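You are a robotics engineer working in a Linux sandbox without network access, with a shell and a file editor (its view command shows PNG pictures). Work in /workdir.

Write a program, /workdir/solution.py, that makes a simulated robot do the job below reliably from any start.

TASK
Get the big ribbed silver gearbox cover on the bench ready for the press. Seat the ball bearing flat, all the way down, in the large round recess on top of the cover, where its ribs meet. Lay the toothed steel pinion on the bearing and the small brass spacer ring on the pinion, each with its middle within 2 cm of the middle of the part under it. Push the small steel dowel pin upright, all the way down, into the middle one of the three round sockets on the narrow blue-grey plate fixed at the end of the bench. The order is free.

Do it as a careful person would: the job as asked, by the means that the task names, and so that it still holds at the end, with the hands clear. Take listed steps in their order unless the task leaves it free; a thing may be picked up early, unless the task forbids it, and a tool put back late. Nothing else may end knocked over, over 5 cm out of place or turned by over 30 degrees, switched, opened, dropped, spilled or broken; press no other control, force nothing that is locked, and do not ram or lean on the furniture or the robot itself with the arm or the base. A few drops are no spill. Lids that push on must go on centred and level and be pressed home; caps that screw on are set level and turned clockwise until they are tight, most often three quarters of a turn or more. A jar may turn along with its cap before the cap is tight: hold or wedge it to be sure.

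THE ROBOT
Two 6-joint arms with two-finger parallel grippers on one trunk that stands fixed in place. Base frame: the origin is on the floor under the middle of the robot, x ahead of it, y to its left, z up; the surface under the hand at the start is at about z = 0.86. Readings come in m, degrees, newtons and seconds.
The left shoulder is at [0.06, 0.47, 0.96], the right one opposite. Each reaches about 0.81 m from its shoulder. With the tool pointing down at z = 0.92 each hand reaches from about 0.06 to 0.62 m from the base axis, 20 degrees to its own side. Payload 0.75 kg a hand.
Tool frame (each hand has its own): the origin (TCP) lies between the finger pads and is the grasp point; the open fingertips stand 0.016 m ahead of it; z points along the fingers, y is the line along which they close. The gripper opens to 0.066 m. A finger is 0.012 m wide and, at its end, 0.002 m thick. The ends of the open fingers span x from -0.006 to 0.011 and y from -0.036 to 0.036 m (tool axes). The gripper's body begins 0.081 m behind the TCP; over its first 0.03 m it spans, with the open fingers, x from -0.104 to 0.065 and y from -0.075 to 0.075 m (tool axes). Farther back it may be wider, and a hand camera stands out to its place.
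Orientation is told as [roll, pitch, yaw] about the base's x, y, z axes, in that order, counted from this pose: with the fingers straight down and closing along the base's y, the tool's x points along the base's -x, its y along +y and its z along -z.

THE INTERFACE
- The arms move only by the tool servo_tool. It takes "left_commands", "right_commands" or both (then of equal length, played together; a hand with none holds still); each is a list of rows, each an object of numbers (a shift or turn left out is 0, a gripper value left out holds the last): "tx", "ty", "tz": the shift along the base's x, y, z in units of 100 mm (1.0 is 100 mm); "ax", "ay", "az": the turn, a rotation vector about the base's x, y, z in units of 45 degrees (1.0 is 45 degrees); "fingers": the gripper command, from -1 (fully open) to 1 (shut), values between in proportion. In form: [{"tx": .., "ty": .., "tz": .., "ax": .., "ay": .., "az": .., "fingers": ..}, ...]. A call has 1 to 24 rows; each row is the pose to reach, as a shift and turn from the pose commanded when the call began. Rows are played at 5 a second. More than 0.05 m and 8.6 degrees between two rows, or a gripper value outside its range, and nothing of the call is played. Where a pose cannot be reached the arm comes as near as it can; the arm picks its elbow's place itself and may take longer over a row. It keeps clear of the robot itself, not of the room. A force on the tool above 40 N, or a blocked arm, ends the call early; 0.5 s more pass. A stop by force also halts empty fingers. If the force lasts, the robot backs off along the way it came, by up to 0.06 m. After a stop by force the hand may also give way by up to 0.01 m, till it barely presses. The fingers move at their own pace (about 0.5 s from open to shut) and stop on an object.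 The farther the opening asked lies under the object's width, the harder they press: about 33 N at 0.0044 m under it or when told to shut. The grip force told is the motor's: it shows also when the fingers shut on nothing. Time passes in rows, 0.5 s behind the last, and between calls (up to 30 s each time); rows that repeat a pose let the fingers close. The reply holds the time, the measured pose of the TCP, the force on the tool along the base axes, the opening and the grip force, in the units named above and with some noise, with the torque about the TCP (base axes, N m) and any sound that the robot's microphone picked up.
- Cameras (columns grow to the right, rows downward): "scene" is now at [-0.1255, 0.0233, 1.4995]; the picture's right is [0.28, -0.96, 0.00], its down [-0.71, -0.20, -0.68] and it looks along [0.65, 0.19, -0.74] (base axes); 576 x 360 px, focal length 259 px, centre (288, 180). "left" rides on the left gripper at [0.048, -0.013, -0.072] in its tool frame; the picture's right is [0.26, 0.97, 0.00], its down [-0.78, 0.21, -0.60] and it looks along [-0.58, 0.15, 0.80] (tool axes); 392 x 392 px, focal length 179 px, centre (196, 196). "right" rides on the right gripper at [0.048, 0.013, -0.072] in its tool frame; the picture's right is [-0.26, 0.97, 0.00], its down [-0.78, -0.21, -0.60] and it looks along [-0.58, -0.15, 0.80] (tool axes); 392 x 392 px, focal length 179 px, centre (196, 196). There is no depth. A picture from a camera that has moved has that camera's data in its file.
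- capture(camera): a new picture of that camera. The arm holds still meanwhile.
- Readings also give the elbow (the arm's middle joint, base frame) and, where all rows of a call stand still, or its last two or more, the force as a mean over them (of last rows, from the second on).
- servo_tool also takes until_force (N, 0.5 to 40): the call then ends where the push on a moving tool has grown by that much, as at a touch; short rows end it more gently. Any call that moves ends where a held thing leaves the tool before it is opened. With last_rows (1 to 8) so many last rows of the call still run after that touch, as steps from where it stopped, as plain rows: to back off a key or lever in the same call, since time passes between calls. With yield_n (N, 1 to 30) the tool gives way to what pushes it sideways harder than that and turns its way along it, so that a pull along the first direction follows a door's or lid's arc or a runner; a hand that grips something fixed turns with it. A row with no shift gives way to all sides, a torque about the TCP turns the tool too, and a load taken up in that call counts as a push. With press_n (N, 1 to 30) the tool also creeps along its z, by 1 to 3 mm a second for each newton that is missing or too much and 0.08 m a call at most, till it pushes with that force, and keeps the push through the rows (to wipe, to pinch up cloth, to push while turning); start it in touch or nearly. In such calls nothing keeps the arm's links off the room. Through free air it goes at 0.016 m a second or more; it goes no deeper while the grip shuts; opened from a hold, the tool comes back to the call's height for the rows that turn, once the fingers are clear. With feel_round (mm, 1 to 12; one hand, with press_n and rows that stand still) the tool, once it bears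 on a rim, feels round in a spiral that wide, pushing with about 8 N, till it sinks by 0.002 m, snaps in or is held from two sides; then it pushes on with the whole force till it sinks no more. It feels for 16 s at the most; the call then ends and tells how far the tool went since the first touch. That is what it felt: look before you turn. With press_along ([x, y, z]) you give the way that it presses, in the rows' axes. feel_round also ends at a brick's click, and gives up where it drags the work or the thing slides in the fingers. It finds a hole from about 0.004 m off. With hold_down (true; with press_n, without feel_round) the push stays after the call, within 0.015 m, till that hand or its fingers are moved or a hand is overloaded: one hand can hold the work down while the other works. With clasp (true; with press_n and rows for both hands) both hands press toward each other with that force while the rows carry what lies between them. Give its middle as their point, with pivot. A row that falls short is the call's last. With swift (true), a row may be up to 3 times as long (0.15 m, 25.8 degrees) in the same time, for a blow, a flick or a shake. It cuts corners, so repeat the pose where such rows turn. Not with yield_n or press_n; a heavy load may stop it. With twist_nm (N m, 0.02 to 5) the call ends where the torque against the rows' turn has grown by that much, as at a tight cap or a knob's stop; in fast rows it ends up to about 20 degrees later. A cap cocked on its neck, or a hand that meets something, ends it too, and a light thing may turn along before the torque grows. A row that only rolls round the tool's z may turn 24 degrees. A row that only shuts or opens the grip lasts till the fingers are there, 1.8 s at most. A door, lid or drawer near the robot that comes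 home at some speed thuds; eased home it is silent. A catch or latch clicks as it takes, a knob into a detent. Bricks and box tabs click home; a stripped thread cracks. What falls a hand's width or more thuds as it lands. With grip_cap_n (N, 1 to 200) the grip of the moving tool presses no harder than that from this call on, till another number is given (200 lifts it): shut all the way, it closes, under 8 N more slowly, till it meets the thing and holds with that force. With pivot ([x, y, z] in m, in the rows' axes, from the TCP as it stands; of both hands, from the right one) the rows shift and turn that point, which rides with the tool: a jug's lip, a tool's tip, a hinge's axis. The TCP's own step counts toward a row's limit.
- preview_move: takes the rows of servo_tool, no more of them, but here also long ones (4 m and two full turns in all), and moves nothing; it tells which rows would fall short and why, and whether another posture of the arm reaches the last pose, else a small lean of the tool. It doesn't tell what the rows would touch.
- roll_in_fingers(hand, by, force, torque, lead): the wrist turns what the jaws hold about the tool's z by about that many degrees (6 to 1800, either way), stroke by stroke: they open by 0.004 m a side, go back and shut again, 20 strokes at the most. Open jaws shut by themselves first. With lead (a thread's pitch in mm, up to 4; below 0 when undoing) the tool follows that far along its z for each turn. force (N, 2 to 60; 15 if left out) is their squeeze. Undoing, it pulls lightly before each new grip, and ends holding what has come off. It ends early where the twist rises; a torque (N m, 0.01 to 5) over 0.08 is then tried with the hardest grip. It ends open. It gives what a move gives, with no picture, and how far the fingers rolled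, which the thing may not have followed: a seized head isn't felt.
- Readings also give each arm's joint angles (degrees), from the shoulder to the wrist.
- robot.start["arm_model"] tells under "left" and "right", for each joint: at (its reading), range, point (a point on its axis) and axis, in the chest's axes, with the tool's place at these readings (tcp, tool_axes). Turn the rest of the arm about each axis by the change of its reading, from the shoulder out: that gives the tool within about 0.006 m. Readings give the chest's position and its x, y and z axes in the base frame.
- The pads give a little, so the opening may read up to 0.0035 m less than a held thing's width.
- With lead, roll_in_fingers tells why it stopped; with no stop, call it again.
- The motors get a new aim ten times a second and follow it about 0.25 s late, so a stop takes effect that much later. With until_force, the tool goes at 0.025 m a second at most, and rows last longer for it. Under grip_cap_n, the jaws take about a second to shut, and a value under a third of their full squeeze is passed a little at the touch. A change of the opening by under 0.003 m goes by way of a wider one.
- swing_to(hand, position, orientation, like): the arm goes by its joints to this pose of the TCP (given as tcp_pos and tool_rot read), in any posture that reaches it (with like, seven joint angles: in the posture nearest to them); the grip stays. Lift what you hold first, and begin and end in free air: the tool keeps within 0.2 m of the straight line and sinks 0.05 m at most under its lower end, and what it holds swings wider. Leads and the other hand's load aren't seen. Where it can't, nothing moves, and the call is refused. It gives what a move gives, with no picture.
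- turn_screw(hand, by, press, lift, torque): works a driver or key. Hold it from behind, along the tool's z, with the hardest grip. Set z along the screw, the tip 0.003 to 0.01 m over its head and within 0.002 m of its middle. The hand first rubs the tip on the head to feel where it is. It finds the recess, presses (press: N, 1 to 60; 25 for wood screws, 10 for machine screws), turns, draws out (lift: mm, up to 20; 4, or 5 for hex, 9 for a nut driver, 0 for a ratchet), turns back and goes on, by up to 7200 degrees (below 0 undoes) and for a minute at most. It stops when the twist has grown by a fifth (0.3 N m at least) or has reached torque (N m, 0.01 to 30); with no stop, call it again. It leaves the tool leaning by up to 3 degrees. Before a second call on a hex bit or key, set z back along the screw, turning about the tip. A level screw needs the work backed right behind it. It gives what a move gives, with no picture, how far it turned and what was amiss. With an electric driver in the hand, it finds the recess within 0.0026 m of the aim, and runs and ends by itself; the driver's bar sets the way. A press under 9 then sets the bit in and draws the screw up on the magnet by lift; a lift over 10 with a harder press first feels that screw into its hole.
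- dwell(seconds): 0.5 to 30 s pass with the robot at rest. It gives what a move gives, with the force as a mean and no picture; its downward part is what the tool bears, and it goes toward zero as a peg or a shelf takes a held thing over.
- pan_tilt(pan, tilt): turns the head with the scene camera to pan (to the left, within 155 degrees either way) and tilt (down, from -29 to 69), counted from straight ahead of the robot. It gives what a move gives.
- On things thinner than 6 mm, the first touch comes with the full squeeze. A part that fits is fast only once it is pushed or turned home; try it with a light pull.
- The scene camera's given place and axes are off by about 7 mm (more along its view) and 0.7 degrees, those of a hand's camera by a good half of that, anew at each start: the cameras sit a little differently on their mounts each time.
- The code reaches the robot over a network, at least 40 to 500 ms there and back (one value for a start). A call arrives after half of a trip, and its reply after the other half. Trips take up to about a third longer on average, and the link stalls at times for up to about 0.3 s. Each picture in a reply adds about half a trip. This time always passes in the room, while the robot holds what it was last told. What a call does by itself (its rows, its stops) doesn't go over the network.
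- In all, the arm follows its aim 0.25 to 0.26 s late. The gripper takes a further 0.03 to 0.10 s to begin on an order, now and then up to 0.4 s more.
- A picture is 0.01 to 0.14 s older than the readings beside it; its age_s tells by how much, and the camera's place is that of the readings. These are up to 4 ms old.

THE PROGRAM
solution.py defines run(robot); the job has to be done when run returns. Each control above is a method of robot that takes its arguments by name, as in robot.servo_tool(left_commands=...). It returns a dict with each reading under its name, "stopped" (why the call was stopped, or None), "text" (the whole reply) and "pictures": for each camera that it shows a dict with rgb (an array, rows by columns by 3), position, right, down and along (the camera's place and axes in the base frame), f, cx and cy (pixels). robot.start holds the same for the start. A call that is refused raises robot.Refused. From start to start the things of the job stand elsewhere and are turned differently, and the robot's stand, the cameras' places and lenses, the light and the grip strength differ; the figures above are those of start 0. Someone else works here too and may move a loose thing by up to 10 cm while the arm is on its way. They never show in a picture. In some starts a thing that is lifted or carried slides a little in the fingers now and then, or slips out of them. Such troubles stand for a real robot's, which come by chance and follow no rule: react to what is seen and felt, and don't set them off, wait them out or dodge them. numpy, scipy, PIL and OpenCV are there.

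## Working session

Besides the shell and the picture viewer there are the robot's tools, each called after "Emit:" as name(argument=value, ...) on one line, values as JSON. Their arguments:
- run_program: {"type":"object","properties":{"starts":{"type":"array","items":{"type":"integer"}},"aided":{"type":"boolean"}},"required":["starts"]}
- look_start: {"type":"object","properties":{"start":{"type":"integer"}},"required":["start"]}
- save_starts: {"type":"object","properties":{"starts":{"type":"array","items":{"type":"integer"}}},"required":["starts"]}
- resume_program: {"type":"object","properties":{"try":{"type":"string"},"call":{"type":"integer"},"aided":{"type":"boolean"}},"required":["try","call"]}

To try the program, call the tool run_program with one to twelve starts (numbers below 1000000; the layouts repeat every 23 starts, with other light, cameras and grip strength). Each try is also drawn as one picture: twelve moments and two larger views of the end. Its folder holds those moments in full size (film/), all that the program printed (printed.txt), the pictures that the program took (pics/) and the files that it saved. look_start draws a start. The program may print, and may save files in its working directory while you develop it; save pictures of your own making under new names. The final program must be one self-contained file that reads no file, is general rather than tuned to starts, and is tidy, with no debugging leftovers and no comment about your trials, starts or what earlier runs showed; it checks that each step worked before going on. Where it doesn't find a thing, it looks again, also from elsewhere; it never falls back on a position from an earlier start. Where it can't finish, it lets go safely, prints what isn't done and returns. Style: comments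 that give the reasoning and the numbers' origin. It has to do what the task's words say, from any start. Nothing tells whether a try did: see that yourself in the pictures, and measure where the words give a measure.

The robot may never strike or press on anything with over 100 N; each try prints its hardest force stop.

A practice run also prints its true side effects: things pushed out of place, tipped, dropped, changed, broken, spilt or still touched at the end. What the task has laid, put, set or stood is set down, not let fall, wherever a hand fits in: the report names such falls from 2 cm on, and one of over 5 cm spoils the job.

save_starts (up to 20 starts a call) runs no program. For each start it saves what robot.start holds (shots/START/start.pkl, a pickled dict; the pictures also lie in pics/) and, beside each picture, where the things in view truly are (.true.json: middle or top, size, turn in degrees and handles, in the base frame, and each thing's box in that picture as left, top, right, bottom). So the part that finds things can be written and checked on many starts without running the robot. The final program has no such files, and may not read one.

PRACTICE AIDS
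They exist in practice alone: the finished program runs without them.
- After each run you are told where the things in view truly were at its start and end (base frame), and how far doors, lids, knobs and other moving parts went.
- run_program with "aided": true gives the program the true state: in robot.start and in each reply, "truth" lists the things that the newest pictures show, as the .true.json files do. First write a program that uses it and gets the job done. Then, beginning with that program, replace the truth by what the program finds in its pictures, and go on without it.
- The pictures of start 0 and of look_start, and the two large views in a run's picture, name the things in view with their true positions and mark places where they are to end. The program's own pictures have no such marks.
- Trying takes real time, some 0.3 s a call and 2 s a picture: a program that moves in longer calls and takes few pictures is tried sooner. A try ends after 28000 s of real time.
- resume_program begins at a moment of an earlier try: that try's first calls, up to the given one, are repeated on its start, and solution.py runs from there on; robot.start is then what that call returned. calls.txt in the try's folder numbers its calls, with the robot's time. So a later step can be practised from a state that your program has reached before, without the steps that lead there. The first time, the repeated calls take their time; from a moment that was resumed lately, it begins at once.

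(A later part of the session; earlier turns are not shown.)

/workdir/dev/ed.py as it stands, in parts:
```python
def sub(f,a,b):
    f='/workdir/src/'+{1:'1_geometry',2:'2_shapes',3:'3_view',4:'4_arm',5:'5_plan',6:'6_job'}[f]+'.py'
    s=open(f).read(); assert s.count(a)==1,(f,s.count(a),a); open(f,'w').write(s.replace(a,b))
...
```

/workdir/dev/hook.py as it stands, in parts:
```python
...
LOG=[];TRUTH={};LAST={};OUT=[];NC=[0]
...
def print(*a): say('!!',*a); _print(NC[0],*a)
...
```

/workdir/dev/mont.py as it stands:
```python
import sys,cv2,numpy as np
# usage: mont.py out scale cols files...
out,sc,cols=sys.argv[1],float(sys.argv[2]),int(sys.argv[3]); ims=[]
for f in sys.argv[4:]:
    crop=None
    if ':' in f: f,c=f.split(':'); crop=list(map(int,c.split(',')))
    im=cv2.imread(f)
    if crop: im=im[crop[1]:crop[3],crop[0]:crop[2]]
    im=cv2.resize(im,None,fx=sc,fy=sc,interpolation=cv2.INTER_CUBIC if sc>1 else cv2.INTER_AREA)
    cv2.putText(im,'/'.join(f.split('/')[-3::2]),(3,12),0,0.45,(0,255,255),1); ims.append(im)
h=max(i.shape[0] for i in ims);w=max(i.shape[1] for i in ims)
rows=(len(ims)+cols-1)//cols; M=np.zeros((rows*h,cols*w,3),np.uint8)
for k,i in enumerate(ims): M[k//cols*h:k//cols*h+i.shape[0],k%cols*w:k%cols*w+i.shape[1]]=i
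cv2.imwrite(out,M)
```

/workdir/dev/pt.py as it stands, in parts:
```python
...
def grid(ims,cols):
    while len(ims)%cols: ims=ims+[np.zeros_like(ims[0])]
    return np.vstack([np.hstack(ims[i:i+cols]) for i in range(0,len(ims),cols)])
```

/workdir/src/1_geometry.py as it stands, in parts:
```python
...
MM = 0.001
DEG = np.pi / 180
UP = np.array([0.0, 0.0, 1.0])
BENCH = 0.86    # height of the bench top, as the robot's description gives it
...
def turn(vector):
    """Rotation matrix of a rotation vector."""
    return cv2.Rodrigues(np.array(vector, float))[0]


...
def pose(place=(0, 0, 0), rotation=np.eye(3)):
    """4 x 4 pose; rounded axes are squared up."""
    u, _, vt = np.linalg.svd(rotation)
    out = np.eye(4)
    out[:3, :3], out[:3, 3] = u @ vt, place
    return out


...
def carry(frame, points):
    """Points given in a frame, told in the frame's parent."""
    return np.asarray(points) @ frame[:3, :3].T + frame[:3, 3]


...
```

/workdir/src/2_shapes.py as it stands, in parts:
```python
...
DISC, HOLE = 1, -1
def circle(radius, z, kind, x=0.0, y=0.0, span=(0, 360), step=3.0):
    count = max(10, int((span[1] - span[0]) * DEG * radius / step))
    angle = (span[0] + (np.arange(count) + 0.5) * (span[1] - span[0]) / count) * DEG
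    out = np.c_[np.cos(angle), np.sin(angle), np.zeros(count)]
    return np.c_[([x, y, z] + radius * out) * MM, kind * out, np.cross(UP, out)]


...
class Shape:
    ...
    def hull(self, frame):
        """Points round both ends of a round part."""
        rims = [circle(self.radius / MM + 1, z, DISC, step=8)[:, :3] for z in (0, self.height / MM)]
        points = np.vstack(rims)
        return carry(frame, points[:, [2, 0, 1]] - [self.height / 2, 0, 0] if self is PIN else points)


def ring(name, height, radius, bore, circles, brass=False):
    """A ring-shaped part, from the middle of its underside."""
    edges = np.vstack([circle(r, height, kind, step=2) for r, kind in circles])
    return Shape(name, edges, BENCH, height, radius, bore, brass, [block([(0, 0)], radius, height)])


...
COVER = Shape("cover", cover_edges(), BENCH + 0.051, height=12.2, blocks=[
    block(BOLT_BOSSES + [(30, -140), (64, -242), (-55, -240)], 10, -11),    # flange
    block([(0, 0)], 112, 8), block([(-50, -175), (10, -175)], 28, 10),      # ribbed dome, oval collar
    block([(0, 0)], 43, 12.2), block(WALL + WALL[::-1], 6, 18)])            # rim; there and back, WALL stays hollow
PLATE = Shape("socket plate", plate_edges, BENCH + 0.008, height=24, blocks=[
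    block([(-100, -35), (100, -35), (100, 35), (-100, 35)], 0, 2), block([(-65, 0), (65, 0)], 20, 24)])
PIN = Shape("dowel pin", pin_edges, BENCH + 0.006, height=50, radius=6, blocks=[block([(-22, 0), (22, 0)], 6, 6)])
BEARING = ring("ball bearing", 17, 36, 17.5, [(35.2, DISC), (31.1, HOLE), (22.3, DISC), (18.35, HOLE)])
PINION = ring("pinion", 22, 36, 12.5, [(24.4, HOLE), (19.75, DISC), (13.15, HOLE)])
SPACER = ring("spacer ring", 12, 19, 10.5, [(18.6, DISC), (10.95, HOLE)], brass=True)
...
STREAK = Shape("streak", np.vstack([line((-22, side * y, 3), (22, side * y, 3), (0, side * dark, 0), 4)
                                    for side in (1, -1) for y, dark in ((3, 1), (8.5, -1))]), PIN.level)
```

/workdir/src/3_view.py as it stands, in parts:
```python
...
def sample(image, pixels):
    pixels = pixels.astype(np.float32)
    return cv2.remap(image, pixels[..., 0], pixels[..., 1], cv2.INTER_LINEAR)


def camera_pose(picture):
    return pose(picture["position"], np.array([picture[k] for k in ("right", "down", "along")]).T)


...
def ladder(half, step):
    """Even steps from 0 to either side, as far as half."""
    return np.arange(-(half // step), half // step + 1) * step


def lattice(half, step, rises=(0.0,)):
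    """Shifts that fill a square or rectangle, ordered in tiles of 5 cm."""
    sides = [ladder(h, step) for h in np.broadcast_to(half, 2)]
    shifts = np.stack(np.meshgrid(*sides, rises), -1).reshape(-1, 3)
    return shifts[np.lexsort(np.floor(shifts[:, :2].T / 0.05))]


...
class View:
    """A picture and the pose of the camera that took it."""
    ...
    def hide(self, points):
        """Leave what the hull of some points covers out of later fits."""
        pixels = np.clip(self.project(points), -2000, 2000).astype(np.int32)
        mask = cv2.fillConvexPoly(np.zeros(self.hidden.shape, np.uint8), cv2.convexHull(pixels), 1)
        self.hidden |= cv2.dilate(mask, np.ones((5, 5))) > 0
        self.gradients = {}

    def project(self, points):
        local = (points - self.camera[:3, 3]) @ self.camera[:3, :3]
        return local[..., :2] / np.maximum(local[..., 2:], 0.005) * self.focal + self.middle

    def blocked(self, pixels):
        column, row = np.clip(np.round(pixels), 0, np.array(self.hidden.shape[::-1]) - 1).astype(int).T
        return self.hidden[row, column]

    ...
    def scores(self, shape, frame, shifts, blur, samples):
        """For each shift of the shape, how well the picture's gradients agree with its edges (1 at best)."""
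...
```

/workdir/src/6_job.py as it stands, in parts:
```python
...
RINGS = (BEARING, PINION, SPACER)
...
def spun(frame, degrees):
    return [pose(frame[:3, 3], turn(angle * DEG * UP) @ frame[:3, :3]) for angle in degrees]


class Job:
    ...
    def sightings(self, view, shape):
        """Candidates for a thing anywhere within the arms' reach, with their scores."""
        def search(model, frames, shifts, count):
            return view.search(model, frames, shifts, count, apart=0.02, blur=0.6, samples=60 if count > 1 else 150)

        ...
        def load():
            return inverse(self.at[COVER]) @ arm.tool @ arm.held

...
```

```bash
cd /workdir; cat dev/hook.py dev/ed.py dev/pk.py dev/fv.py dev/sc.py dev/jl.py dev/pt.py; ls runs runs/025_start2 runs/025_start2/pics | head -120
```

```text
# ---- dev hook
import pickle, traceback, time
np.set_printoptions(precision=1,suppress=True,linewidth=200)
LOG=[];TRUTH={};LAST={};OUT=[];NC=[0]
D6=np.repeat([MM,DEG],3)
def say(*a): OUT.append('%3d '%NC[0]+' '.join(str(x) for x in a))
_print=print
def print(*a): say('!!',*a); _print(NC[0],*a)
class Spy:
    def __init__(s,r):
        s._r=r; s.start=r.start; s.Refused=r.Refused; s._take('start',{},r.start)
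    def _take(s,n,kw,rep):
        for t in rep.get('truth') or []: TRUTH[t['name']]=t
        LAST.update(rep); LOG.append(('call',n,kw,dict(rep)))
        if rep.get('stopped'): say('  [stop]',rep['stopped'])
    def __getattr__(s,n):
        def f(**kw):
            rep=getattr(s._r,n)(**kw); NC[0]+=1; s._take(n,kw,rep); return rep
        return f
NAMES={'cover':'cover bearing seat','ball bearing':'ball bearing','pinion':'steel pinion','spacer ring':'twelve millimetre brass spacer','dowel pin':'dowel pin','socket plate':'middle dowel socket'}
def tr(shape):
    t=TRUTH.get(NAMES.get(shape.name)); return 'T%s/%s'%(t.get('centre',t.get('top')),t.get('tilt')) if t else ''
def fr(f,shape=None): return '%s %.1f'%(f[:3,3]/MM,slant(f)/DEG)+(' x%s'%(f[:3,0]/DEG) if shape is PIN else '')
_bf=View.best_fit
def _spyfit(self,shape,exp,*a,**k):
    f=_bf(self,shape,exp,*a,**k); LOG.append(('fit',shape.name,self.edges(shape,f.pose).astype(np.float32),inverse(self.camera)@f.pose,f.share,f.hits,np.packbits(self.hidden),self.camera.copy(),exp,NC[0]))
    say('   fit',shape.name,'%.2f/%d'%(f.share,f.hits),fr(f.pose,shape),'d',gap(f.pose,exp)/D6,tr(shape)); return f
View.best_fit=_spyfit
def wrap(cls,name,before=None,after=None):
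    old=getattr(cls,name)
    def new(self,*a,**k):
        if before: before(self,*a,**k)
        r=old(self,*a,**k)
        if after: after(self,r,*a,**k)
        return r
    setattr(cls,name,new)
def _rel(job,r,arm,shape,*a,**k):
    if arm.load and r:
        e=arm.tool@arm.held@(PIN_FOOT if arm.load is PIN else pose()); say('     rel',(e[:3,3]-job.at[shape][:3,3])/MM,e[:2,2]/DEG,'w %.1f'%(arm.opening/MM),'F',LAST.get(arm.side+'_wrist_force'))
wrap(Job,'locate',after=_rel)
wrap(Job,'survey',after=lambda j,r:say('survey',*['%s %s'%(s.name[:6],np.round(f[:2,3]/MM)) for s,f in j.at.items()]))
wrap(Job,'anchor',after=lambda j,r,arm:say('anchor',arm.side,arm.offsets/DEG,'sd',np.sqrt(np.diag(arm.doubt))/DEG))
wrap(Job,'choose',after=lambda j,g,arm,shape,gs:say('grasp',shape.name,list(gs).index(g),'room %.0f'%(room(carry(j.at[shape]@g.tool,hand_points(g.opening)),j.things(shape)).min()/MM)))
wrap(Job,'inspect',after=lambda j,r,arm,shape,*a:say('PLACED',shape.name,fr(j.placed[shape],shape) if shape in j.placed else 'no',tr(shape)))
wrap(Arm,'calibrate',before=lambda a,p:setattr(a,'_m',a.mount),after=lambda a,r,p:say('mount',r,gap(a.mount,a._m)/D6))
wrap(Arm,'grip',after=lambda a,r,o,*k:say('   grip w %.1f'%(a.opening/MM),'tip',a.tip/MM) if o==0 else None)
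wrap(Arm,'sink',before=lambda a,d,*k,**kw:setattr(a,'_z',a.tip[2]),after=lambda a,r,d,*k,**kw:say('   sink %.1f -> %.1f'%(d/MM,(a._z-a.tip[2])/MM),LAST.get(a.side+'_wrist_force')))
wrap(Arm,'trim',before=lambda a,*k,**kw:setattr(a,'_n',NC[0]),after=lambda a,r,g,point=TIP,**kw:say('   trim',NC[0]-a._n,'left',gap(g@pose(point),a.tool@pose(point))/D6))
_run=run
def run(robot):
    t=time.process_time()
    try: _run(Spy(robot))
    except BaseException: _print(traceback.format_exc()[-600:]); say(traceback.format_exc())
    _print('calls',NC[0],'t %.0f cpu %.0f'%(LAST['t'],time.process_time()-t))
    open('trace.txt','w').write('\n'.join(OUT)+'\n'); pickle.dump(LOG,open('log.pkl','wb'))
def _rub(a,r,place,depth): say('   rub %.1f'%(depth/MM),((a.tool@a.held)[:3,3]-place-COVER.height*UP)/MM)
wrap(Arm,'rub',after=_rub)
def sub(f,a,b):
    f='/workdir/src/'+{1:'1_geometry',2:'2_shapes',3:'3_view',4:'4_arm',5:'5_plan',6:'6_job'}[f]+'.py'
    s=open(f).read(); assert s.count(a)==1,(f,s.count(a),a); open(f,'w').write(s.replace(a,b))
def span(f,a,b,new):
    f='/workdir/src/'+{1:'1_geometry',2:'2_shapes',3:'3_view',4:'4_arm',5:'5_plan',6:'6_job'}[f]+'.py'
    s=open(f).read(); assert s.count(a)==1,(f,s.count(a),a); i=s.index(a); j=s.index(b,i+1) if b else len(s); open(f,'w').write(s[:i]+new+s[j:])
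# compact view of pecks: pk.py run first last
import sys,re
a,b=int(sys.argv[2]),int(sys.argv[3]); d=''
for l in open('/workdir/runs/'+sys.argv[1]+'/trace.txt'):
    try: n=int(l[:4])
    except: continue
    if not a<=n<=b: continue
    l=re.sub(r' +',' ',l.rstrip()).replace('[ ','[')
    if 'fit ball' in l: d=re.search(r' d (\[.*?\])',l).group(1)+' '+l.split()[4]+' '+l[l.rfind('T'):]
    elif 'fit cover' in l: c=l[l.rfind('T'):-5]
    elif ' rel ' in l: print(l,'| d',d,c)
    elif 'trim' in l: pass
    elif 'fit' not in l: print(l[:150])
# fv.py run [filter] : draw fits (by call numbers or shape prefix)
from pt import *
run=sys.argv[1]; LOG=pickle.load(open(run+'/log.pkl','rb')); sel=sys.argv[2].split(','); half=int(sys.argv[3]) if len(sys.argv)>3 else 80; sc=int(sys.argv[4]) if len(sys.argv)>4 else 2; cols=int(sys.argv[5]) if len(sys.argv)>5 else 4
ims=[]; pic=None
for l in LOG:
    if l[0]=='call' and l[1]=='capture': pic=list(l[3]['pictures'].values())[0]
    if l[0]=='fit' and any((s.isdigit() and int(s)==l[9]) or l[1].startswith(s) or s=='%d%s'%(l[9],l[1][0]) for s in sel):
        v=View(pic,np.eye(4)); v.rgb=pic['rgb'].copy(); hid=np.unpackbits(l[6])[:392*392].reshape(392,392)>0
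        v.rgb=np.clip(255*(v.rgb/255.)**.75,0,255).astype(np.uint8); v.rgb[hid,0]=np.minimum(v.rgb[hid,0].astype(int)+35,255)
        c=v.project(l[3][:3,3]); im=draw(v,[(l[2],l[3],(0,255,0))],sc,(c[0],c[1],half)).copy()
        cv2.putText(im,'%d %s %.2f/%d'%(l[9],l[1][:6],l[4],l[5]),(3,12),0,.45,(0,255,255),1); ims.append(im)
cv2.imwrite('v/a.png',grid(ims,min(cols,len(ims))))
from pt import *
NAMES=dict(cover='cover bearing seat',bearing='ball bearing',pinion='steel pinion',spacer='twelve millimetre brass spacer',pin='dowel pin',plate='middle dowel socket')
def scenes(pat='runs/0[01][64]_start*'):
    for r in sorted(glob.glob(pat)):
        if '004_' in r: continue
        f=sorted(glob.glob(r+'/pics/*scene.png'))[-1]; n=r.split('start')[1]
        tj=json.load(open(glob.glob('shots/%s/pics/*scene.true.json'%n)[0])); tj=tj if isinstance(tj,list) else tj['things']
        T={t['name']:np.array(t.get('centre',t.get('top'))) for t in tj}
        yield n,loadv(f,False),{k:T[v] for k,v in NAMES.items()}
if __name__=='__main__':
    rows=[]
    for n,v,T in scenes():
        a=(np.arange(120)-60)*MM; X,Y=np.meshgrid(-a,-a,indexing='ij'); col=[]
        for k in ('bearing','pinion','spacer','pin'):
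            col.append(sample(v.rgb[...,::-1].copy(),v.project(np.stack([X,Y,0*X],-1)+T[k]+.008*UP)))
        rows.append(np.vstack(col))
    cv2.imwrite('v/a.png',np.hstack(rows))
import sys,pickle,numpy as np
sys.path.insert(0,'/workdir')
np.set_printoptions(precision=2,suppress=True,linewidth=200)
def lib():
    import glob; ns={}
    exec(compile(''.join(open(f).read() for f in sorted(glob.glob('/workdir/src/*.py'))),'lib','exec'),ns); return ns
if __name__=='__main__':
    ns=lib(); globals().update(ns)
    LOG=pickle.load(open(sys.argv[1]+'/log.pkl','rb')); side=sys.argv[2]; a,b=int(sys.argv[3]),int(sys.argv[4])
    calls=[l for l in LOG if l[0]=='call']
    class Rb: start=calls[0][3]
    A=Arm(Rb,side); cmd=A.forward(A.joints)[0]; qc=A.joints.copy(); last=A.joints.copy()
    for i,(_,n,kw,rep) in enumerate(calls):
        if n=='servo_tool' and side+'_commands' in kw:
            r=kw[side+'_commands'][-1]; st=np.array([r.get(k,0) for k in('tx','ty','tz','ax','ay','az')])*np.repeat([.1,45*DEG],3)
            cmd=nudged(cmd,st); q=A.solve(cmd,qc); A.read(rep)
            if a<=i<=b: print(i,len(kw[side+'_commands']),'dc',(q-qc)/DEG,'dq',(A.joints-last)/DEG,'c-q',(q-A.joints)/DEG,'tcp',np.array(rep[side+'_tcp_pos'])*1e3,rep[side+'_wrist_force'])
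            qc=q; last=A.joints.copy()
from jl import *
globals().update(lib())
import json,glob,time
def loadv(f,fingers=True):
    d=json.load(open(f[:-4]+'.json')); d['rgb']=cv2.imread(f)[...,::-1].copy(); v=View(d,camera_pose(d)); v.rgb=d['rgb']; return v
def draw(view,items,sc=3,crop=None):
    im=cv2.resize(view.rgb[...,::-1],None,fx=sc,fy=sc,interpolation=cv2.INTER_CUBIC)
    for edges,frame,col in items:
        for p in view.project(carry(frame,edges[:,:3])): 
            if np.abs(p).max()<3000: cv2.circle(im,(int((p[0]+.5)*sc),int((p[1]+.5)*sc)),1,col,-1)
    if crop is not None:
        c=np.clip(crop[:2],crop[2],np.array(view.hidden.shape[::-1])-crop[2]).astype(int); h=crop[2]; im=im[(c[1]-h)*sc:(c[1]+h)*sc,(c[0]-h)*sc:(c[0]+h)*sc]
    return im
def grid(ims,cols):
    while len(ims)%cols: ims=ims+[np.zeros_like(ims[0])]
    return np.vstack([np.hstack(ims[i:i+cols]) for i in range(0,len(ims),cols)])
runs:
003_start0
004_start0
005_start0
006_start1
006_start3
007_start1
008_start1
009_start1
010_start1
011_start1
012_start1
012_start2
013_start1
013_start2
014_start10
014_start11
014_start12
014_start13
014_start14
014_start15
014_start4
014_start5
014_start6
014_start7
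014_start8
014_start9
015_start2
016_start2
016_start7
017_start0
017_start7
018_start0
019_start0
020_start0
021_start0
021_start3
021_start7
022_start0
022_start13
022_start3
022_start7
023_start0
023_start3
024_start0
024_start13
024_start3
024_start7
025_start0
025_start1
025_start2
025_start4
025_start5
025_start6
026_start0
026_start4
026_start5
027_start0
027_start5
028_start4
028_start5
029_start4
029_start5
030_start1
030_start4
030_start5

runs/025_start2:
calls.txt
film
film.png
log.pkl
pics
printed.txt
solution.py
trace.txt

runs/025_start2/pics:
000_left.json
000_left.png
000_right.json
000_right.png
000_scene.json
000_scene.png
006_scene.json
006_scene.png
009_left.json
009_left.png
012_left.json
012_left.png
017_left.json
017_left.png
023_scene.json
023_scene.png
026_left.json
026_left.png
028_left.json
028_left.png
033_left.json
033_left.png
041_left.json
041_left.png
047_left.json
047_left.png
056_scene.json
056_scene.png
059_left.json
059_left.png
061_left.json
061_left.png
066_left.json
066_left.png
071_left.json
071_left.png
079_left.json
079_left.png
087_scene.json
087_scene.png
090_left.json
090_left.png
```

```bash
cd /workdir; ls runs/025_start2/pics/*scene.png; grep -n -E "survey|!!" runs/025_start2/trace.txt; python3 dev/mont.py v/a.png 2 1 $(ls runs/025_start2/pics/*scene.png | tail -1)
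```

```text
runs/025_start2/pics/000_scene.png
runs/025_start2/pics/006_scene.png
runs/025_start2/pics/023_scene.png
runs/025_start2/pics/056_scene.png
runs/025_start2/pics/087_scene.png
runs/025_start2/pics/223_scene.png
runs/025_start2/pics/235_scene.png
runs/025_start2/pics/247_scene.png
runs/025_start2/pics/259_scene.png
runs/025_start2/pics/271_scene.png
runs/025_start2/pics/283_scene.png
runs/025_start2/pics/295_scene.png
3:  4 survey cover [550. 204.] socket [ 604. -156.] ball b [342. 192.] pinion [316. 358.] spacer [348.  26.] dowel  [430. -68.]
10: 12 !! the ball bearing is not where it was
11: 17 survey cover [550. 204.] socket [ 604. -156.] ball b [336. 250.] pinion [316. 358.] spacer [348.  26.] dowel  [430. -68.]
25: 37 !! the left arm was stopped: stopped in row 8 (left hand): the held thing left the tool; the commanded pose is now the measured one
27: 43 survey cover [550. 204.] socket [ 604. -156.] ball b [334. 210.] pinion [316. 358.] spacer [348.  26.] dowel  [430. -68.]
40: 63 !! the left arm was stopped: stopped in row 10 (left hand): the held thing left the tool; the commanded pose is now the measured one
42: 69 survey cover [550. 204.] socket [ 604. -156.] ball b [322. 126.] pinion [316. 358.] spacer [348.  26.] dowel  [430. -68.]
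143:186 !! the right arm was stopped: stopped in row 10 (right hand): the held thing left the tool; the commanded pose is now the measured one
145:192 survey cover [551. 203.] socket [ 604. -156.] dowel  [ 596. -346.]
150:200 !! the dowel pin is not where it was last seen
151:203 survey cover [552. 204.] socket [ 604. -156.] dowel  [ 596. -346.]
156:211 !! the dowel pin is not where it was last seen
157:214 survey cover [552. 204.] socket [ 604. -156.] dowel  [ 596. -346.]
162:222 !! the dowel pin is not where it was last seen
163:225 survey cover [552. 204.] socket [ 604. -156.] dowel  [ 596. -346.]
168:233 !! the dowel pin is not where it was last seen
169:236 survey cover [552. 204.] socket [ 604. -156.] dowel  [ 596. -346.]
174:244 !! the dowel pin is not where it was last seen
175:247 survey cover [552. 204.] socket [ 604. -156.] dowel  [ 596. -346.]
180:255 !! the dowel pin is not where it was last seen
181:258 survey cover [552. 204.] socket [ 604. -156.] dowel  [ 596. -346.]
187:262 !! not done: dowel pin
```

View /workdir/v/a.png

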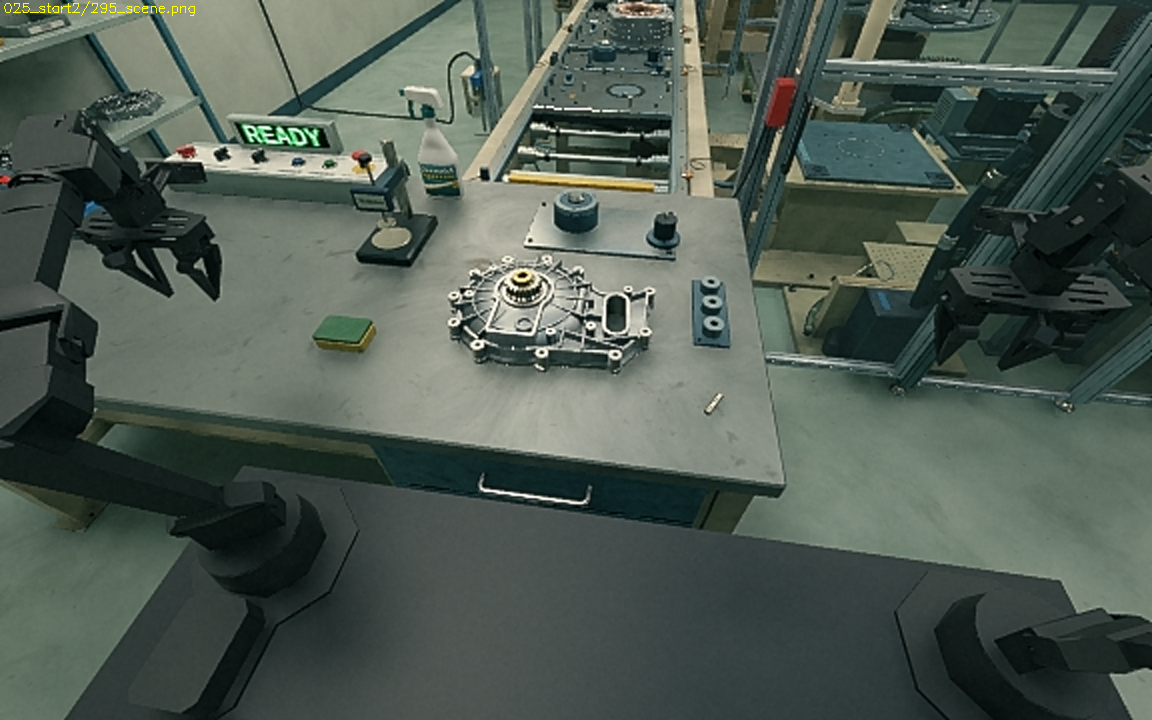

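```bash
cd /workdir
cat > dev/sd.py <<'E'
# dataset of head pictures with truth
from pt import *
NAMES={COVER:'cover bearing seat',BEARING:'ball bearing',PINION:'steel pinion',SPACER:'twelve millimetre brass spacer',PIN:'dowel pin',PLATE:'middle dowel socket'}
def data():
    out=[]
    for r in sorted(glob.glob('/workdir/runs/*/log.pkl')):
        try: LOG=pickle.load(open(r,'rb'))
        except Exception as e: continue
        T={}; last=None
        for i,l in enumerate(LOG):
            if l[0]!='call' or len(l)<4: continue
            rep=l[3]
            tt={t['name']:t for t in rep.get('truth') or []}
            if l[1]=='capture' and 'scene' in rep['pictures'] and tt:
                key=str([np.round(tt[n].get('centre',tt[n].get('top')),2) for n in NAMES.values() if n in tt])
                if key!=last: out.append((r.split('/')[-2],i,rep['pictures']['scene'],tt))
                last=key
    return out
if __name__=='__main__':
    d=data(); pickle.dump(d,open('/workdir/dev/sd.pkl','wb')); print(len(d))
    for r,i,p,t in d: print(r,i,t.get('dowel pin',{}).get('centre'),t.get('dowel pin',{}).get('yaw'),t.get('dowel pin',{}).get('turn'))
    print(t['dowel pin'])
E
cd dev; python3 sd.py | tail -70
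```

```text
021_start3 20 [0.445, -0.01, 0.866] -90.0 None
021_start3 103 [0.445, -0.01, 0.866] -90.0 None
021_start3 1103 [0.348, 0.003, 0.866] -70.0 None
021_start3 1145 [0.348, 0.006, 0.866] -70.0 None
021_start3 1187 [0.349, 0.005, 0.866] -69.0 None
021_start3 1229 [0.347, 0.006, 0.866] -69.0 None
021_start3 1271 [0.348, 0.005, 0.866] -70.0 None
021_start3 1313 [0.346, 0.006, 0.866] -69.0 None
021_start3 1355 [0.347, 0.003, 0.866] -71.0 None
021_start7 4 [0.395, -0.11, 0.866] -90.0 None
021_start7 135 [0.395, -0.11, 0.866] -90.0 None
022_start0 4 [0.445, -0.06, 0.866] -90.0 None
022_start0 103 [0.445, -0.06, 0.866] -90.0 None
022_start13 4 [0.395, -0.11, 0.866] -90.0 None
022_start13 35 [0.395, -0.11, 0.866] -90.0 None
022_start13 128 [0.395, -0.11, 0.866] -90.0 None
022_start3 4 [0.445, -0.01, 0.866] -90.0 None
022_start3 75 [0.445, -0.01, 0.866] -90.0 None
022_start3 1154 [0.343, 0.0, 0.866] -70.0 None
022_start7 4 [0.395, -0.11, 0.866] -90.0 None
022_start7 49 [0.395, -0.11, 0.866] -90.0 None
022_start7 279 [0.58, -0.201, 0.893] 98.0 None
023_start0 4 [0.445, -0.06, 0.866] -90.0 None
023_start3 4 [0.445, -0.01, 0.866] -90.0 None
024_start0 4 [0.445, -0.06, 0.866] -90.0 None
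024_start0 22 [0.445, -0.06, 0.866] -90.0 None
024_start0 111 [0.445, -0.06, 0.866] -90.0 None
024_start13 4 [0.395, -0.11, 0.866] -90.0 None
024_start13 33 [0.395, -0.11, 0.866] -90.0 None
024_start13 131 [0.395, -0.11, 0.866] -90.0 None
024_start3 4 [0.445, -0.01, 0.866] -90.0 None
024_start7 4 [0.395, -0.11, 0.866] -90.0 None
024_start7 43 [0.395, -0.11, 0.866] -90.0 None
025_start0 4 [0.445, -0.06, 0.866] -90.0 None
025_start0 62 [0.445, -0.06, 0.866] -90.0 None
025_start1 4 [0.445, -0.06, 0.866] -90.0 None
025_start1 31 [0.445, -0.06, 0.866] -90.0 None
025_start1 59 [0.466, -0.061, 0.866] -79.0 None
025_start1 378 [0.466, -0.061, 0.866] -79.0 None
025_start2 4 [0.445, -0.06, 0.866] -90.0 None
025_start2 21 [0.445, -0.06, 0.866] -90.0 None
025_start2 54 [0.445, -0.06, 0.866] -90.0 None
025_start2 86 [0.445, -0.06, 0.866] -90.0 None
025_start2 263 [0.389, -0.146, 0.866] 60.0 None
025_start4 4 [0.445, -0.06, 0.866] -90.0 None
025_start4 302 [0.445, -0.06, 0.866] -90.0 None
025_start4 725 [0.445, -0.06, 0.866] -90.0 None
025_start4 744 [0.445, -0.06, 0.866] -90.0 None
025_start5 4 [0.445, -0.06, 0.866] -90.0 None
025_start5 299 [0.445, -0.06, 0.866] -90.0 None
025_start5 624 [0.445, -0.06, 0.866] -90.0 None
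025_start5 955 [0.445, -0.06, 0.866] -90.0 None
025_start6 4 [0.445, -0.06, 0.866] -90.0 None
025_start6 78 [0.445, -0.06, 0.866] -90.0 None
025_start6 109 [0.445, -0.06, 0.866] -90.0 None
025_start6 181 [0.445, -0.06, 0.866] -90.0 None
026_start0 4 [0.445, -0.06, 0.866] -90.0 None
026_start4 4 [0.445, -0.06, 0.866] -90.0 None
026_start5 4 [0.445, -0.06, 0.866] -90.0 None
028_start4 4 [0.445, -0.06, 0.866] -90.0 None
028_start5 4 [0.445, -0.06, 0.866] -90.0 None
029_start4 4 [0.445, -0.06, 0.866] -90.0 None
029_start4 21 [0.445, -0.06, 0.866] -90.0 None
029_start5 4 [0.445, -0.06, 0.866] -90.0 None
030_start1 4 [0.445, -0.06, 0.866] -90.0 None
030_start1 20 [0.445, -0.06, 0.866] -90.0 None
030_start4 4 [0.445, -0.06, 0.866] -90.0 None
030_start5 4 [0.445, -0.06, 0.866] -90.0 None
030_start5 20 [0.445, -0.06, 0.866] -90.0 None
{'name': 'dowel pin', 'centre': [0.445, -0.06, 0.866], 'size': [0.012, 0.012, 0.05], 'yaw': -90.0, 'tilt': 90, 'foot_top_z': [0.86, 0.872]}
```

```bash
cd /workdir/dev; cat > sp.py <<'E'
from sd import *
d=pickle.load(open('sd.pkl','rb'))
ims=[]; seen=set()
for r,i,p,t in d:
    if 'dowel pin' not in t: continue
    T=t['dowel pin']; key=(r.split('_')[1],T['yaw']//10)
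    if T['tilt']<80 or key in seen: continue
    seen.add(key)
    v=View(p,camera_pose(p)); c=np.array(T['centre'])
    s=v.search(STREAK,spun(pose(c),range(0,180,15)),lattice(.025,2*MM),1,apart=.02,blur=.6,samples=60)[0]
    q=v.project(s[1][:3,3]).astype(int); im=cv2.resize(p['rgb'][q[1]-14:q[1]+14,q[0]-14:q[0]+14,::-1],None,fx=6,fy=6,interpolation=cv2.INTER_CUBIC)
    cv2.putText(im,'%s %d %.2f'%(r[4:],T['yaw'],s[0]),(3,12),0,.45,(0,255,255),1); ims.append(im)
cv2.imwrite('../v/a.png',grid(ims,6))
E
python3 sp.py
```

```text
(no output)
```

View /workdir/v/a.png

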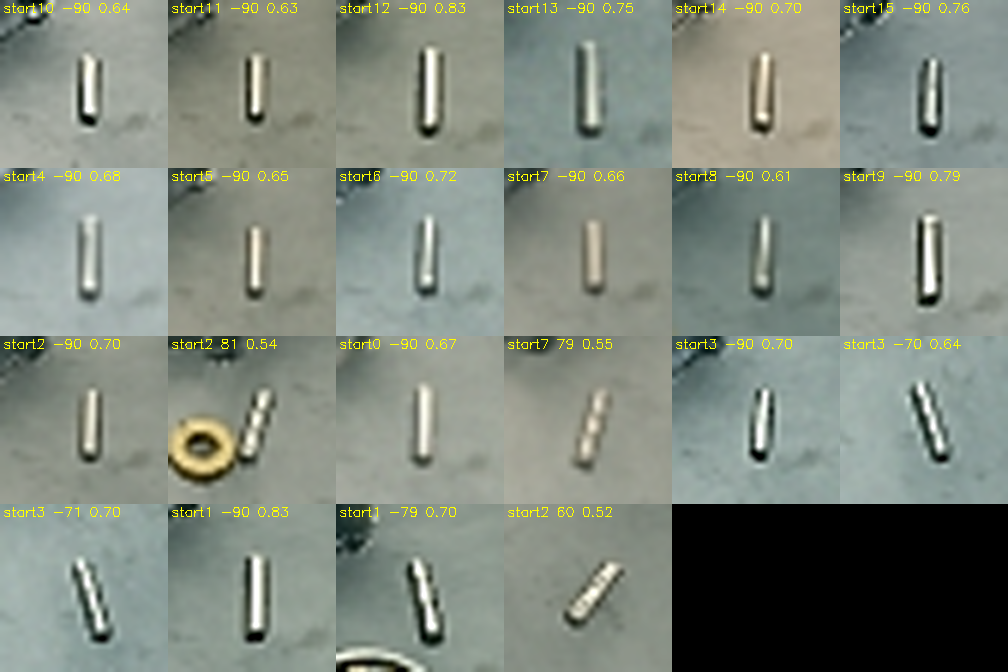

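```bash
cd /workdir/dev; cat > sp2.py <<'E'
from sd import *
d=pickle.load(open('sd.pkl','rb'))
def marks(self, middle, half, count, A=20,B=2.0,o=(14,24)):
    x, y = np.meshgrid(*(ladder(h, 2 * MM) for h in half))
    points = middle + np.dstack([x, y, 0 * x])
    pixels = self.project(points)
    top = sample(self.grey, pixels)
    plain = cv2.medianBlur(np.clip(top, 0, 255).astype(np.uint8), 25)
    rough = np.clip((np.abs(top - plain) - 6) / A, 0, 1)
    rough[plain < 100] = 1
    rough[self.blocked(pixels.reshape(-1,2)).reshape(x.shape)] = 0
    u, v = np.meshgrid(*[ladder(50, 2)] * 2)
    table = []
    angles=np.arange(0, 180, 10) * DEG
    for a in angles:
        along, across = u * np.cos(a) + v * np.sin(a), v * np.cos(a) - u * np.sin(a)
        far = np.hypot(np.maximum(np.abs(along) - 20, 0), across)
        inner, outer = far < 8, (far > o[0]) & (far < o[1])
        table.append(cv2.filter2D(rough, -1, inner / inner.sum() - B * outer / outer.sum()))
    table=np.array(table); scores=table.max(0); best=[]
    for _ in range(count):
        at=np.unravel_index(scores.argmax(),scores.shape)
        best.append((scores[at],pose(points[at],turn(angles[table[:,at[0],at[1]].argmax()]*UP))))
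        scores[np.hypot(x-x[at],y-y[at])<.03]=-1
    return best
seen=set(); rows=[]
for r,i,p,t in d:
    if 'dowel pin' not in t: continue
    T=t['dowel pin']; key=(r.split('_')[1],T['yaw']//10)
    if T['tilt']<80 or key in seen: continue
    seen.add(key)
    v=View(p,camera_pose(p)); c=np.array(T['centre'])
    j=Job.__new__(Job); j.at={}; j.mistaken=[]
    for sh in (COVER,PLATE,BEARING,PINION,SPACER):
        tt=t.get(NAMES[sh])
        if sh in RINGS and (not tt or tt['centre'][2]>.9): continue
        if sh in (COVER,PLATE):
            if not tt: continue
            cc=np.array(tt.get('centre',tt.get('top'))); 
            f=max([v.search(sh,spun(pose([cc[0],cc[1],sh.level]),range(-10,11,2) if sh is PLATE else range(0,360,4)),lattice(.02,3*MM),1,blur=.6)[0]],key=lambda s:s[0])[1]
        else: f=max(j.sightings(v,sh),key=lambda s:s[0])[1]
        v.hide(np.vstack([carry(f, corners) for corners, _ in sh.blocks]) if sh not in RINGS else sh.hull(f))
    out=[]
    for kw in [dict(),dict(A=12),dict(B=1.2),dict(A=30)]:
        t0=time.time(); m=marks(v,np.array([.45,.15,PIN.level]),(.3,.5),4,**kw)
        ok=[(s,f) for s,f in m if np.hypot(*(f[:2,3]-c[:2]))<.035]; bad=[(s,f) for s,f in m if np.hypot(*(f[:2,3]-c[:2]))>=.035]
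        out.append('%.2f/%.2f %s'%(ok[0][0] if ok else -1,bad[0][0],np.round(bad[0][1][:2,3]*100).astype(int)))
    print(r,T['yaw'],round(np.arctan2(ok[0][1][1,0],ok[0][1][0,0])/DEG) if ok else '',*out,'%.2f'%(time.time()-t0),sep=' | ')
E
python3 sp2.py
```

```text
014_start10 | -90.0 | 0 | 0.88/0.56 [52 -3] | 0.87/0.56 [50 34] | 0.91/0.63 [52 -3] | 0.84/0.54 [53 -3] | 0.16
014_start11 | -90.0 | 0 | 0.78/0.61 [47 34] | 0.81/0.60 [47 34] | 0.80/0.67 [47 34] | 0.74/0.60 [47 34] | 0.15
014_start12 | -90.0 | 0 | 0.89/0.61 [ 15 -24] | 0.89/0.62 [72 37] | 0.90/0.75 [ 15 -24] | 0.84/0.62 [ 15 -35] | 0.15
014_start13 | -90.0 | 0 | 0.71/0.65 [44 -7] | 0.74/0.67 [44 -6] | 0.73/0.73 [74 60] | 0.66/0.61 [44 -7] | 0.15
014_start14 | -90.0 | 0 | 0.80/0.53 [51 -1] | 0.85/0.58 [47 34] | 0.81/0.72 [ 15 -35] | 0.74/0.55 [ 15 -35] | 0.15
014_start15 | -90.0 | 0 | 0.88/0.62 [49 35] | 0.87/0.63 [49 35] | 0.90/0.68 [48 34] | 0.87/0.62 [52 -3] | 0.15
014_start4 | -90.0 | 0 | 0.69/0.65 [49 -1] | 0.74/0.73 [49 -1] | -1.00/0.76 [ 15 -31] | 0.61/0.65 [ 15 -31] | 0.16
014_start5 | -90.0 | 0 | 0.78/0.61 [48 35] | 0.79/0.60 [48 35] | 0.80/0.67 [48 35] | 0.74/0.60 [48 35] | 0.15
014_start6 | -90.0 | 0 | 0.84/0.65 [50 -1] | 0.83/0.66 [47 34] | 0.87/0.73 [ 73 -26] | 0.80/0.65 [52 -2] | 0.15
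014_start7 | -90.0 | 0 | 0.81/0.71 [46 -6] | 0.88/0.71 [46 -6] | 0.82/0.76 [46 -6] | 0.69/0.68 [46 -6] | 0.15
014_start8 | -90.0 | 0 | 0.76/0.58 [68 -3] | 0.82/0.62 [60 -3] | 0.78/0.66 [ 62 -35] | 0.66/0.56 [ 62 -35] | 0.15
014_start9 | -90.0 | 0 | 0.79/0.74 [68 -3] | 0.80/0.75 [68 -3] | 0.80/0.80 [68 -3] | 0.76/0.72 [68 -3] | 0.15
015_start2 | -90.0 | 0 | 0.83/0.54 [49 -3] | 0.85/0.56 [48 -3] | 0.85/0.67 [43  4] | 0.78/0.52 [49 -3] | 0.15
016_start2 | 81.0 | 0 | 0.58/0.62 [49 -3] | 0.58/0.65 [48 -3] | -1.00/0.70 [43  4] | 0.55/0.57 [49 -3] | 0.15
017_start0 | -90.0 | 0 | 0.79/0.56 [47 32] | 0.85/0.57 [47 32] | 0.80/0.73 [ 71 -28] | 0.72/0.61 [ 71 -28] | 0.15
017_start7 | 79.0 | 0 | 0.66/0.62 [46 -6] | 0.76/0.64 [46 -6] | 0.66/0.68 [46 -6] | 0.56/0.59 [46 -6] | 0.15
021_start3 | -90.0 | 0 | 0.80/0.61 [48 41] | 0.78/0.62 [48 41] | 0.83/0.69 [50  4] | 0.79/0.61 [50  4] | 0.15
021_start3 | -70.0 | 20 | 0.78/0.56 [48 41] | 0.78/0.59 [ 15 -20] | 0.81/0.64 [51  4] | 0.74/0.53 [51  4] | 0.15
021_start3 | -71.0 | 20 | 0.76/0.58 [48 40] | 0.75/0.59 [ 15 -20] | 0.79/0.64 [ 15 -21] | 0.73/0.56 [48 41] | 0.15
025_start1 | -90.0 | 0 | 0.83/0.71 [49 -1] | 0.81/0.71 [49 -1] | 0.86/0.78 [49 -1] | 0.81/0.70 [49 -1] | 0.15
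025_start1 | -79.0 | 10 | 0.81/0.72 [49 -1] | 0.84/0.70 [49 -1] | 0.81/0.78 [49 -1] | 0.77/0.70 [50 -1] | 0.15
025_start2 | 60.0 | 150 | 0.78/0.63 [50 -3] | 0.79/0.62 [49 -3] | 0.81/0.70 [43  9] | 0.74/0.63 [50 -3] | 0.15
```

```bash
cd /workdir/dev; python3 - <<'E'
from ed import *
sub(2,'''        return carry(frame, points[:, [2, 0, 1]] - [self.height / 2, 0, 0] if self is PIN else points)
''','''        return carry(frame, points[:, [2, 0, 1]] - [self.height / 2, 0, 0] if self is PIN else points)

    def bulk(self, frame):
        """Points round all of a thing, from its top down to the bench."""
        tops = carry(frame, np.vstack([corners + circle(margin / MM + 3, 0, DISC, step=8)[:, None, :3]
                                       for corners, margin in self.blocks for corners in corners]).reshape(-1, 3))
        return np.vstack([tops, tops * [1, 1, 0] + BENCH * UP])
''')
E
cat > sp2.py <<'E'
from sd import *
d=pickle.load(open('sd.pkl','rb'))
def marks(self, middle, half, count, A=20,B=1.0,o=(14,24)):
    x, y = np.meshgrid(*(ladder(h, 2 * MM) for h in half))
    points = middle + np.dstack([x, y, 0 * x])
    pixels = self.project(points)
    top = sample(self.grey, pixels)
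    plain = cv2.medianBlur(np.clip(top, 0, 255).astype(np.uint8), 25)
    rough = np.clip((np.abs(top - plain) - 6) / A, 0, 1)
    rough[plain < 100] = 1
    rough[self.blocked(pixels.reshape(-1,2)).reshape(x.shape)] = 0
    u, v = np.meshgrid(*[ladder(50, 2)] * 2)
    table = []
    angles=np.arange(0, 180, 10) * DEG
    for a in angles:
        along, across = u * np.cos(a) + v * np.sin(a), v * np.cos(a) - u * np.sin(a)
        def mean(x,y,w,h):
            k=(np.abs(along-x)<w)&(np.abs(across-y)<h); return cv2.filter2D(rough,-1,k/k.sum(),borderType=cv2.BORDER_REPLICATE)
        table.append(np.minimum(mean(12,0,12,7),mean(-12,0,12,7))-B*np.max([mean(0,20,25,5),mean(0,-20,25,5),mean(40,0,6,14),mean(-40,0,6,14)],0))
    table=np.array(table); scores=table.max(0); best=[]
    for _ in range(count):
        at=np.unravel_index(scores.argmax(),scores.shape)
        best.append((scores[at],pose(points[at],turn(angles[table[:,at[0],at[1]].argmax()]*UP))))
        scores[np.hypot(x-x[at],y-y[at])<.03]=-1
    return best
seen=set(); rows=[]
import os
if os.path.exists('sp2.pkl'): rows=pickle.load(open('sp2.pkl','rb'))
else:
  for r,i,p,t in d:
    if 'dowel pin' not in t: continue
    T=t['dowel pin']; key=(r.split('_')[1],T['yaw']//10)
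    if T['tilt']<80 or key in seen: continue
    seen.add(key)
    v=View(p,camera_pose(p)); c=np.array(T['centre'])
    j=Job.__new__(Job); j.at={}; j.mistaken=[]; at={}
    for sh in (COVER,PLATE,BEARING,PINION,SPACER):
        tt=t.get(NAMES[sh])
        if sh in RINGS and (not tt or tt['centre'][2]>.9): continue
        if sh in (COVER,PLATE):
            if not tt: continue
            cc=np.array(tt.get('centre',tt.get('top'))); 
            f=max([v.search(sh,spun(pose([cc[0],cc[1],sh.level]),range(-10,11,2) if sh is PLATE else range(0,360,4)),lattice(.02,3*MM),1,blur=.6)[0]],key=lambda s:s[0])[1]
        else: f=max(j.sightings(v,sh),key=lambda s:s[0])[1]
        at[sh.name]=f; v.hide(sh.bulk(f))
    rows.append((r,T,p,at))
  pickle.dump(rows,open('sp2.pkl','wb'))
for r,T,p,at in rows:
    v=View(p,camera_pose(p)); c=np.array(T['centre'])
    for sh in NAMES:
        if sh.name in at: v.hide(sh.bulk(at[sh.name]))
    out=[]
    for kw in [dict(),dict(A=12),dict(B=.6),dict(B=1.5)]:
        t0=time.time(); m=marks(v,np.array([.45,.15,PIN.level]),(.3,.5),4,**kw)
        ok=[(s,f) for s,f in m if np.hypot(*(f[:2,3]-c[:2]))<.035]; bad=[(s,f) for s,f in m if np.hypot(*(f[:2,3]-c[:2]))>=.035]
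        out.append('%.2f/%.2f %s'%(ok[0][0] if ok else -1,bad[0][0],np.round(bad[0][1][:2,3]*100).astype(int)))
    print(r,T['yaw'],round(np.arctan2(ok[0][1][1,0],ok[0][1][0,0])/DEG) if ok else '',*out,'%.2f'%(time.time()-t0),sep=' | ')
E
python3 sp2.py
```

```text
014_start10 | -90.0 | 0 | 0.91/0.49 [44 53] | 0.92/0.48 [44 52] | 0.92/0.64 [44 53] | 0.90/0.38 [49 51] | 0.96
014_start11 | -90.0 | 0 | 0.80/0.49 [ 51 -27] | 0.83/0.50 [47 51] | 0.81/0.66 [ 51 -27] | 0.78/0.34 [47 51] | 0.94
014_start12 | -90.0 | 0 | 0.90/0.56 [48 52] | 0.91/0.61 [48 52] | 0.91/0.69 [42 54] | 0.88/0.54 [48 52] | 0.96
014_start13 | -90.0 | 0 | 0.67/0.56 [74 60] | 0.73/0.57 [42 46] | 0.70/0.70 [73 20] | 0.64/0.49 [42 46] | 0.93
014_start14 | -90.0 | 0 | 0.73/0.53 [ 72 -27] | 0.79/0.57 [ 63 -29] | 0.74/0.67 [ 72 -27] | 0.71/0.45 [ 63 -29] | 0.92
014_start15 | -90.0 | 0 | 0.85/0.52 [ 73 -27] | 0.84/0.49 [ 65 -31] | 0.87/0.70 [ 73 -27] | 0.82/0.38 [ 64 -31] | 0.90
014_start4 | -90.0 | 0 | 0.57/0.54 [ 71 -25] | 0.63/0.59 [47 52] | -1.00/0.71 [ 71 -26] | 0.56/0.47 [47 52] | 0.92
014_start5 | -90.0 | 0 | 0.79/0.47 [ 74 -26] | 0.82/0.48 [43 59] | 0.80/0.63 [ 23 -21] | 0.78/0.37 [ 65 -30] | 0.91
014_start6 | -90.0 | 0 | 0.84/0.54 [ 73 -26] | 0.85/0.56 [ 74 -25] | 0.87/0.65 [ 73 -26] | 0.81/0.40 [ 73 -26] | 0.90
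014_start7 | -90.0 | 0 | 0.80/0.61 [39 54] | 0.89/0.59 [39 55] | 0.81/0.71 [19 13] | 0.79/0.49 [39 54] | 0.90
014_start8 | -90.0 | 0 | 0.74/0.47 [49 52] | 0.82/0.51 [ 69 -32] | 0.75/0.63 [ 25 -22] | 0.73/0.37 [ 68 -31] | 0.91
014_start9 | -90.0 | 0 | 0.71/0.55 [44 55] | 0.71/0.58 [44 55] | 0.74/0.71 [44 56] | 0.68/0.36 [44 55] | 0.89
015_start2 | -90.0 | 0 | 0.84/0.51 [42 56] | 0.87/0.51 [41 56] | 0.85/0.68 [ 71 -28] | 0.82/0.38 [47 49] | 0.90
016_start2 | 81.0 | 10 | 0.55/0.54 [42 56] | 0.56/0.51 [42 56] | 0.57/0.67 [ 71 -28] | 0.53/0.41 [42 56] | 0.89
017_start0 | -90.0 | 0 | 0.76/0.53 [ 72 -30] | 0.82/0.50 [48 51] | 0.77/0.66 [ 23 -22] | 0.76/0.38 [ 72 -30] | 0.91
017_start7 | 79.0 | 0 | 0.63/0.51 [19 12] | 0.73/0.52 [ 73 -29] | -1.00/0.70 [19 12] | 0.62/0.34 [44 47] | 0.89
021_start3 | -90.0 | 0 | 0.82/0.51 [48 58] | 0.83/0.54 [48 58] | 0.84/0.65 [ 72 -26] | 0.80/0.41 [48 58] | 0.91
021_start3 | -70.0 | 20 | 0.80/0.48 [ 72 -34] | 0.81/0.47 [47 57] | 0.83/0.63 [ 72 -26] | 0.78/0.34 [ 63 -28] | 0.92
021_start3 | -71.0 | 20 | 0.79/0.49 [47 58] | 0.79/0.47 [47 58] | 0.82/0.64 [ 50 -21] | 0.76/0.38 [47 58] | 0.96
025_start1 | -90.0 | 0 | 0.75/0.58 [41 54] | 0.74/0.57 [41 54] | 0.78/0.75 [41 54] | 0.72/0.38 [41 54] | 0.91
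025_start1 | -79.0 | 10 | 0.85/0.58 [41 54] | 0.85/0.57 [41 54] | 0.86/0.75 [41 54] | 0.83/0.39 [ 72 -25] | 0.91
025_start2 | 60.0 | 160 | 0.78/0.51 [ 71 -33] | 0.79/0.50 [41 56] | 0.81/0.66 [ 71 -33] | 0.75/0.39 [46 49] | 0.88
```

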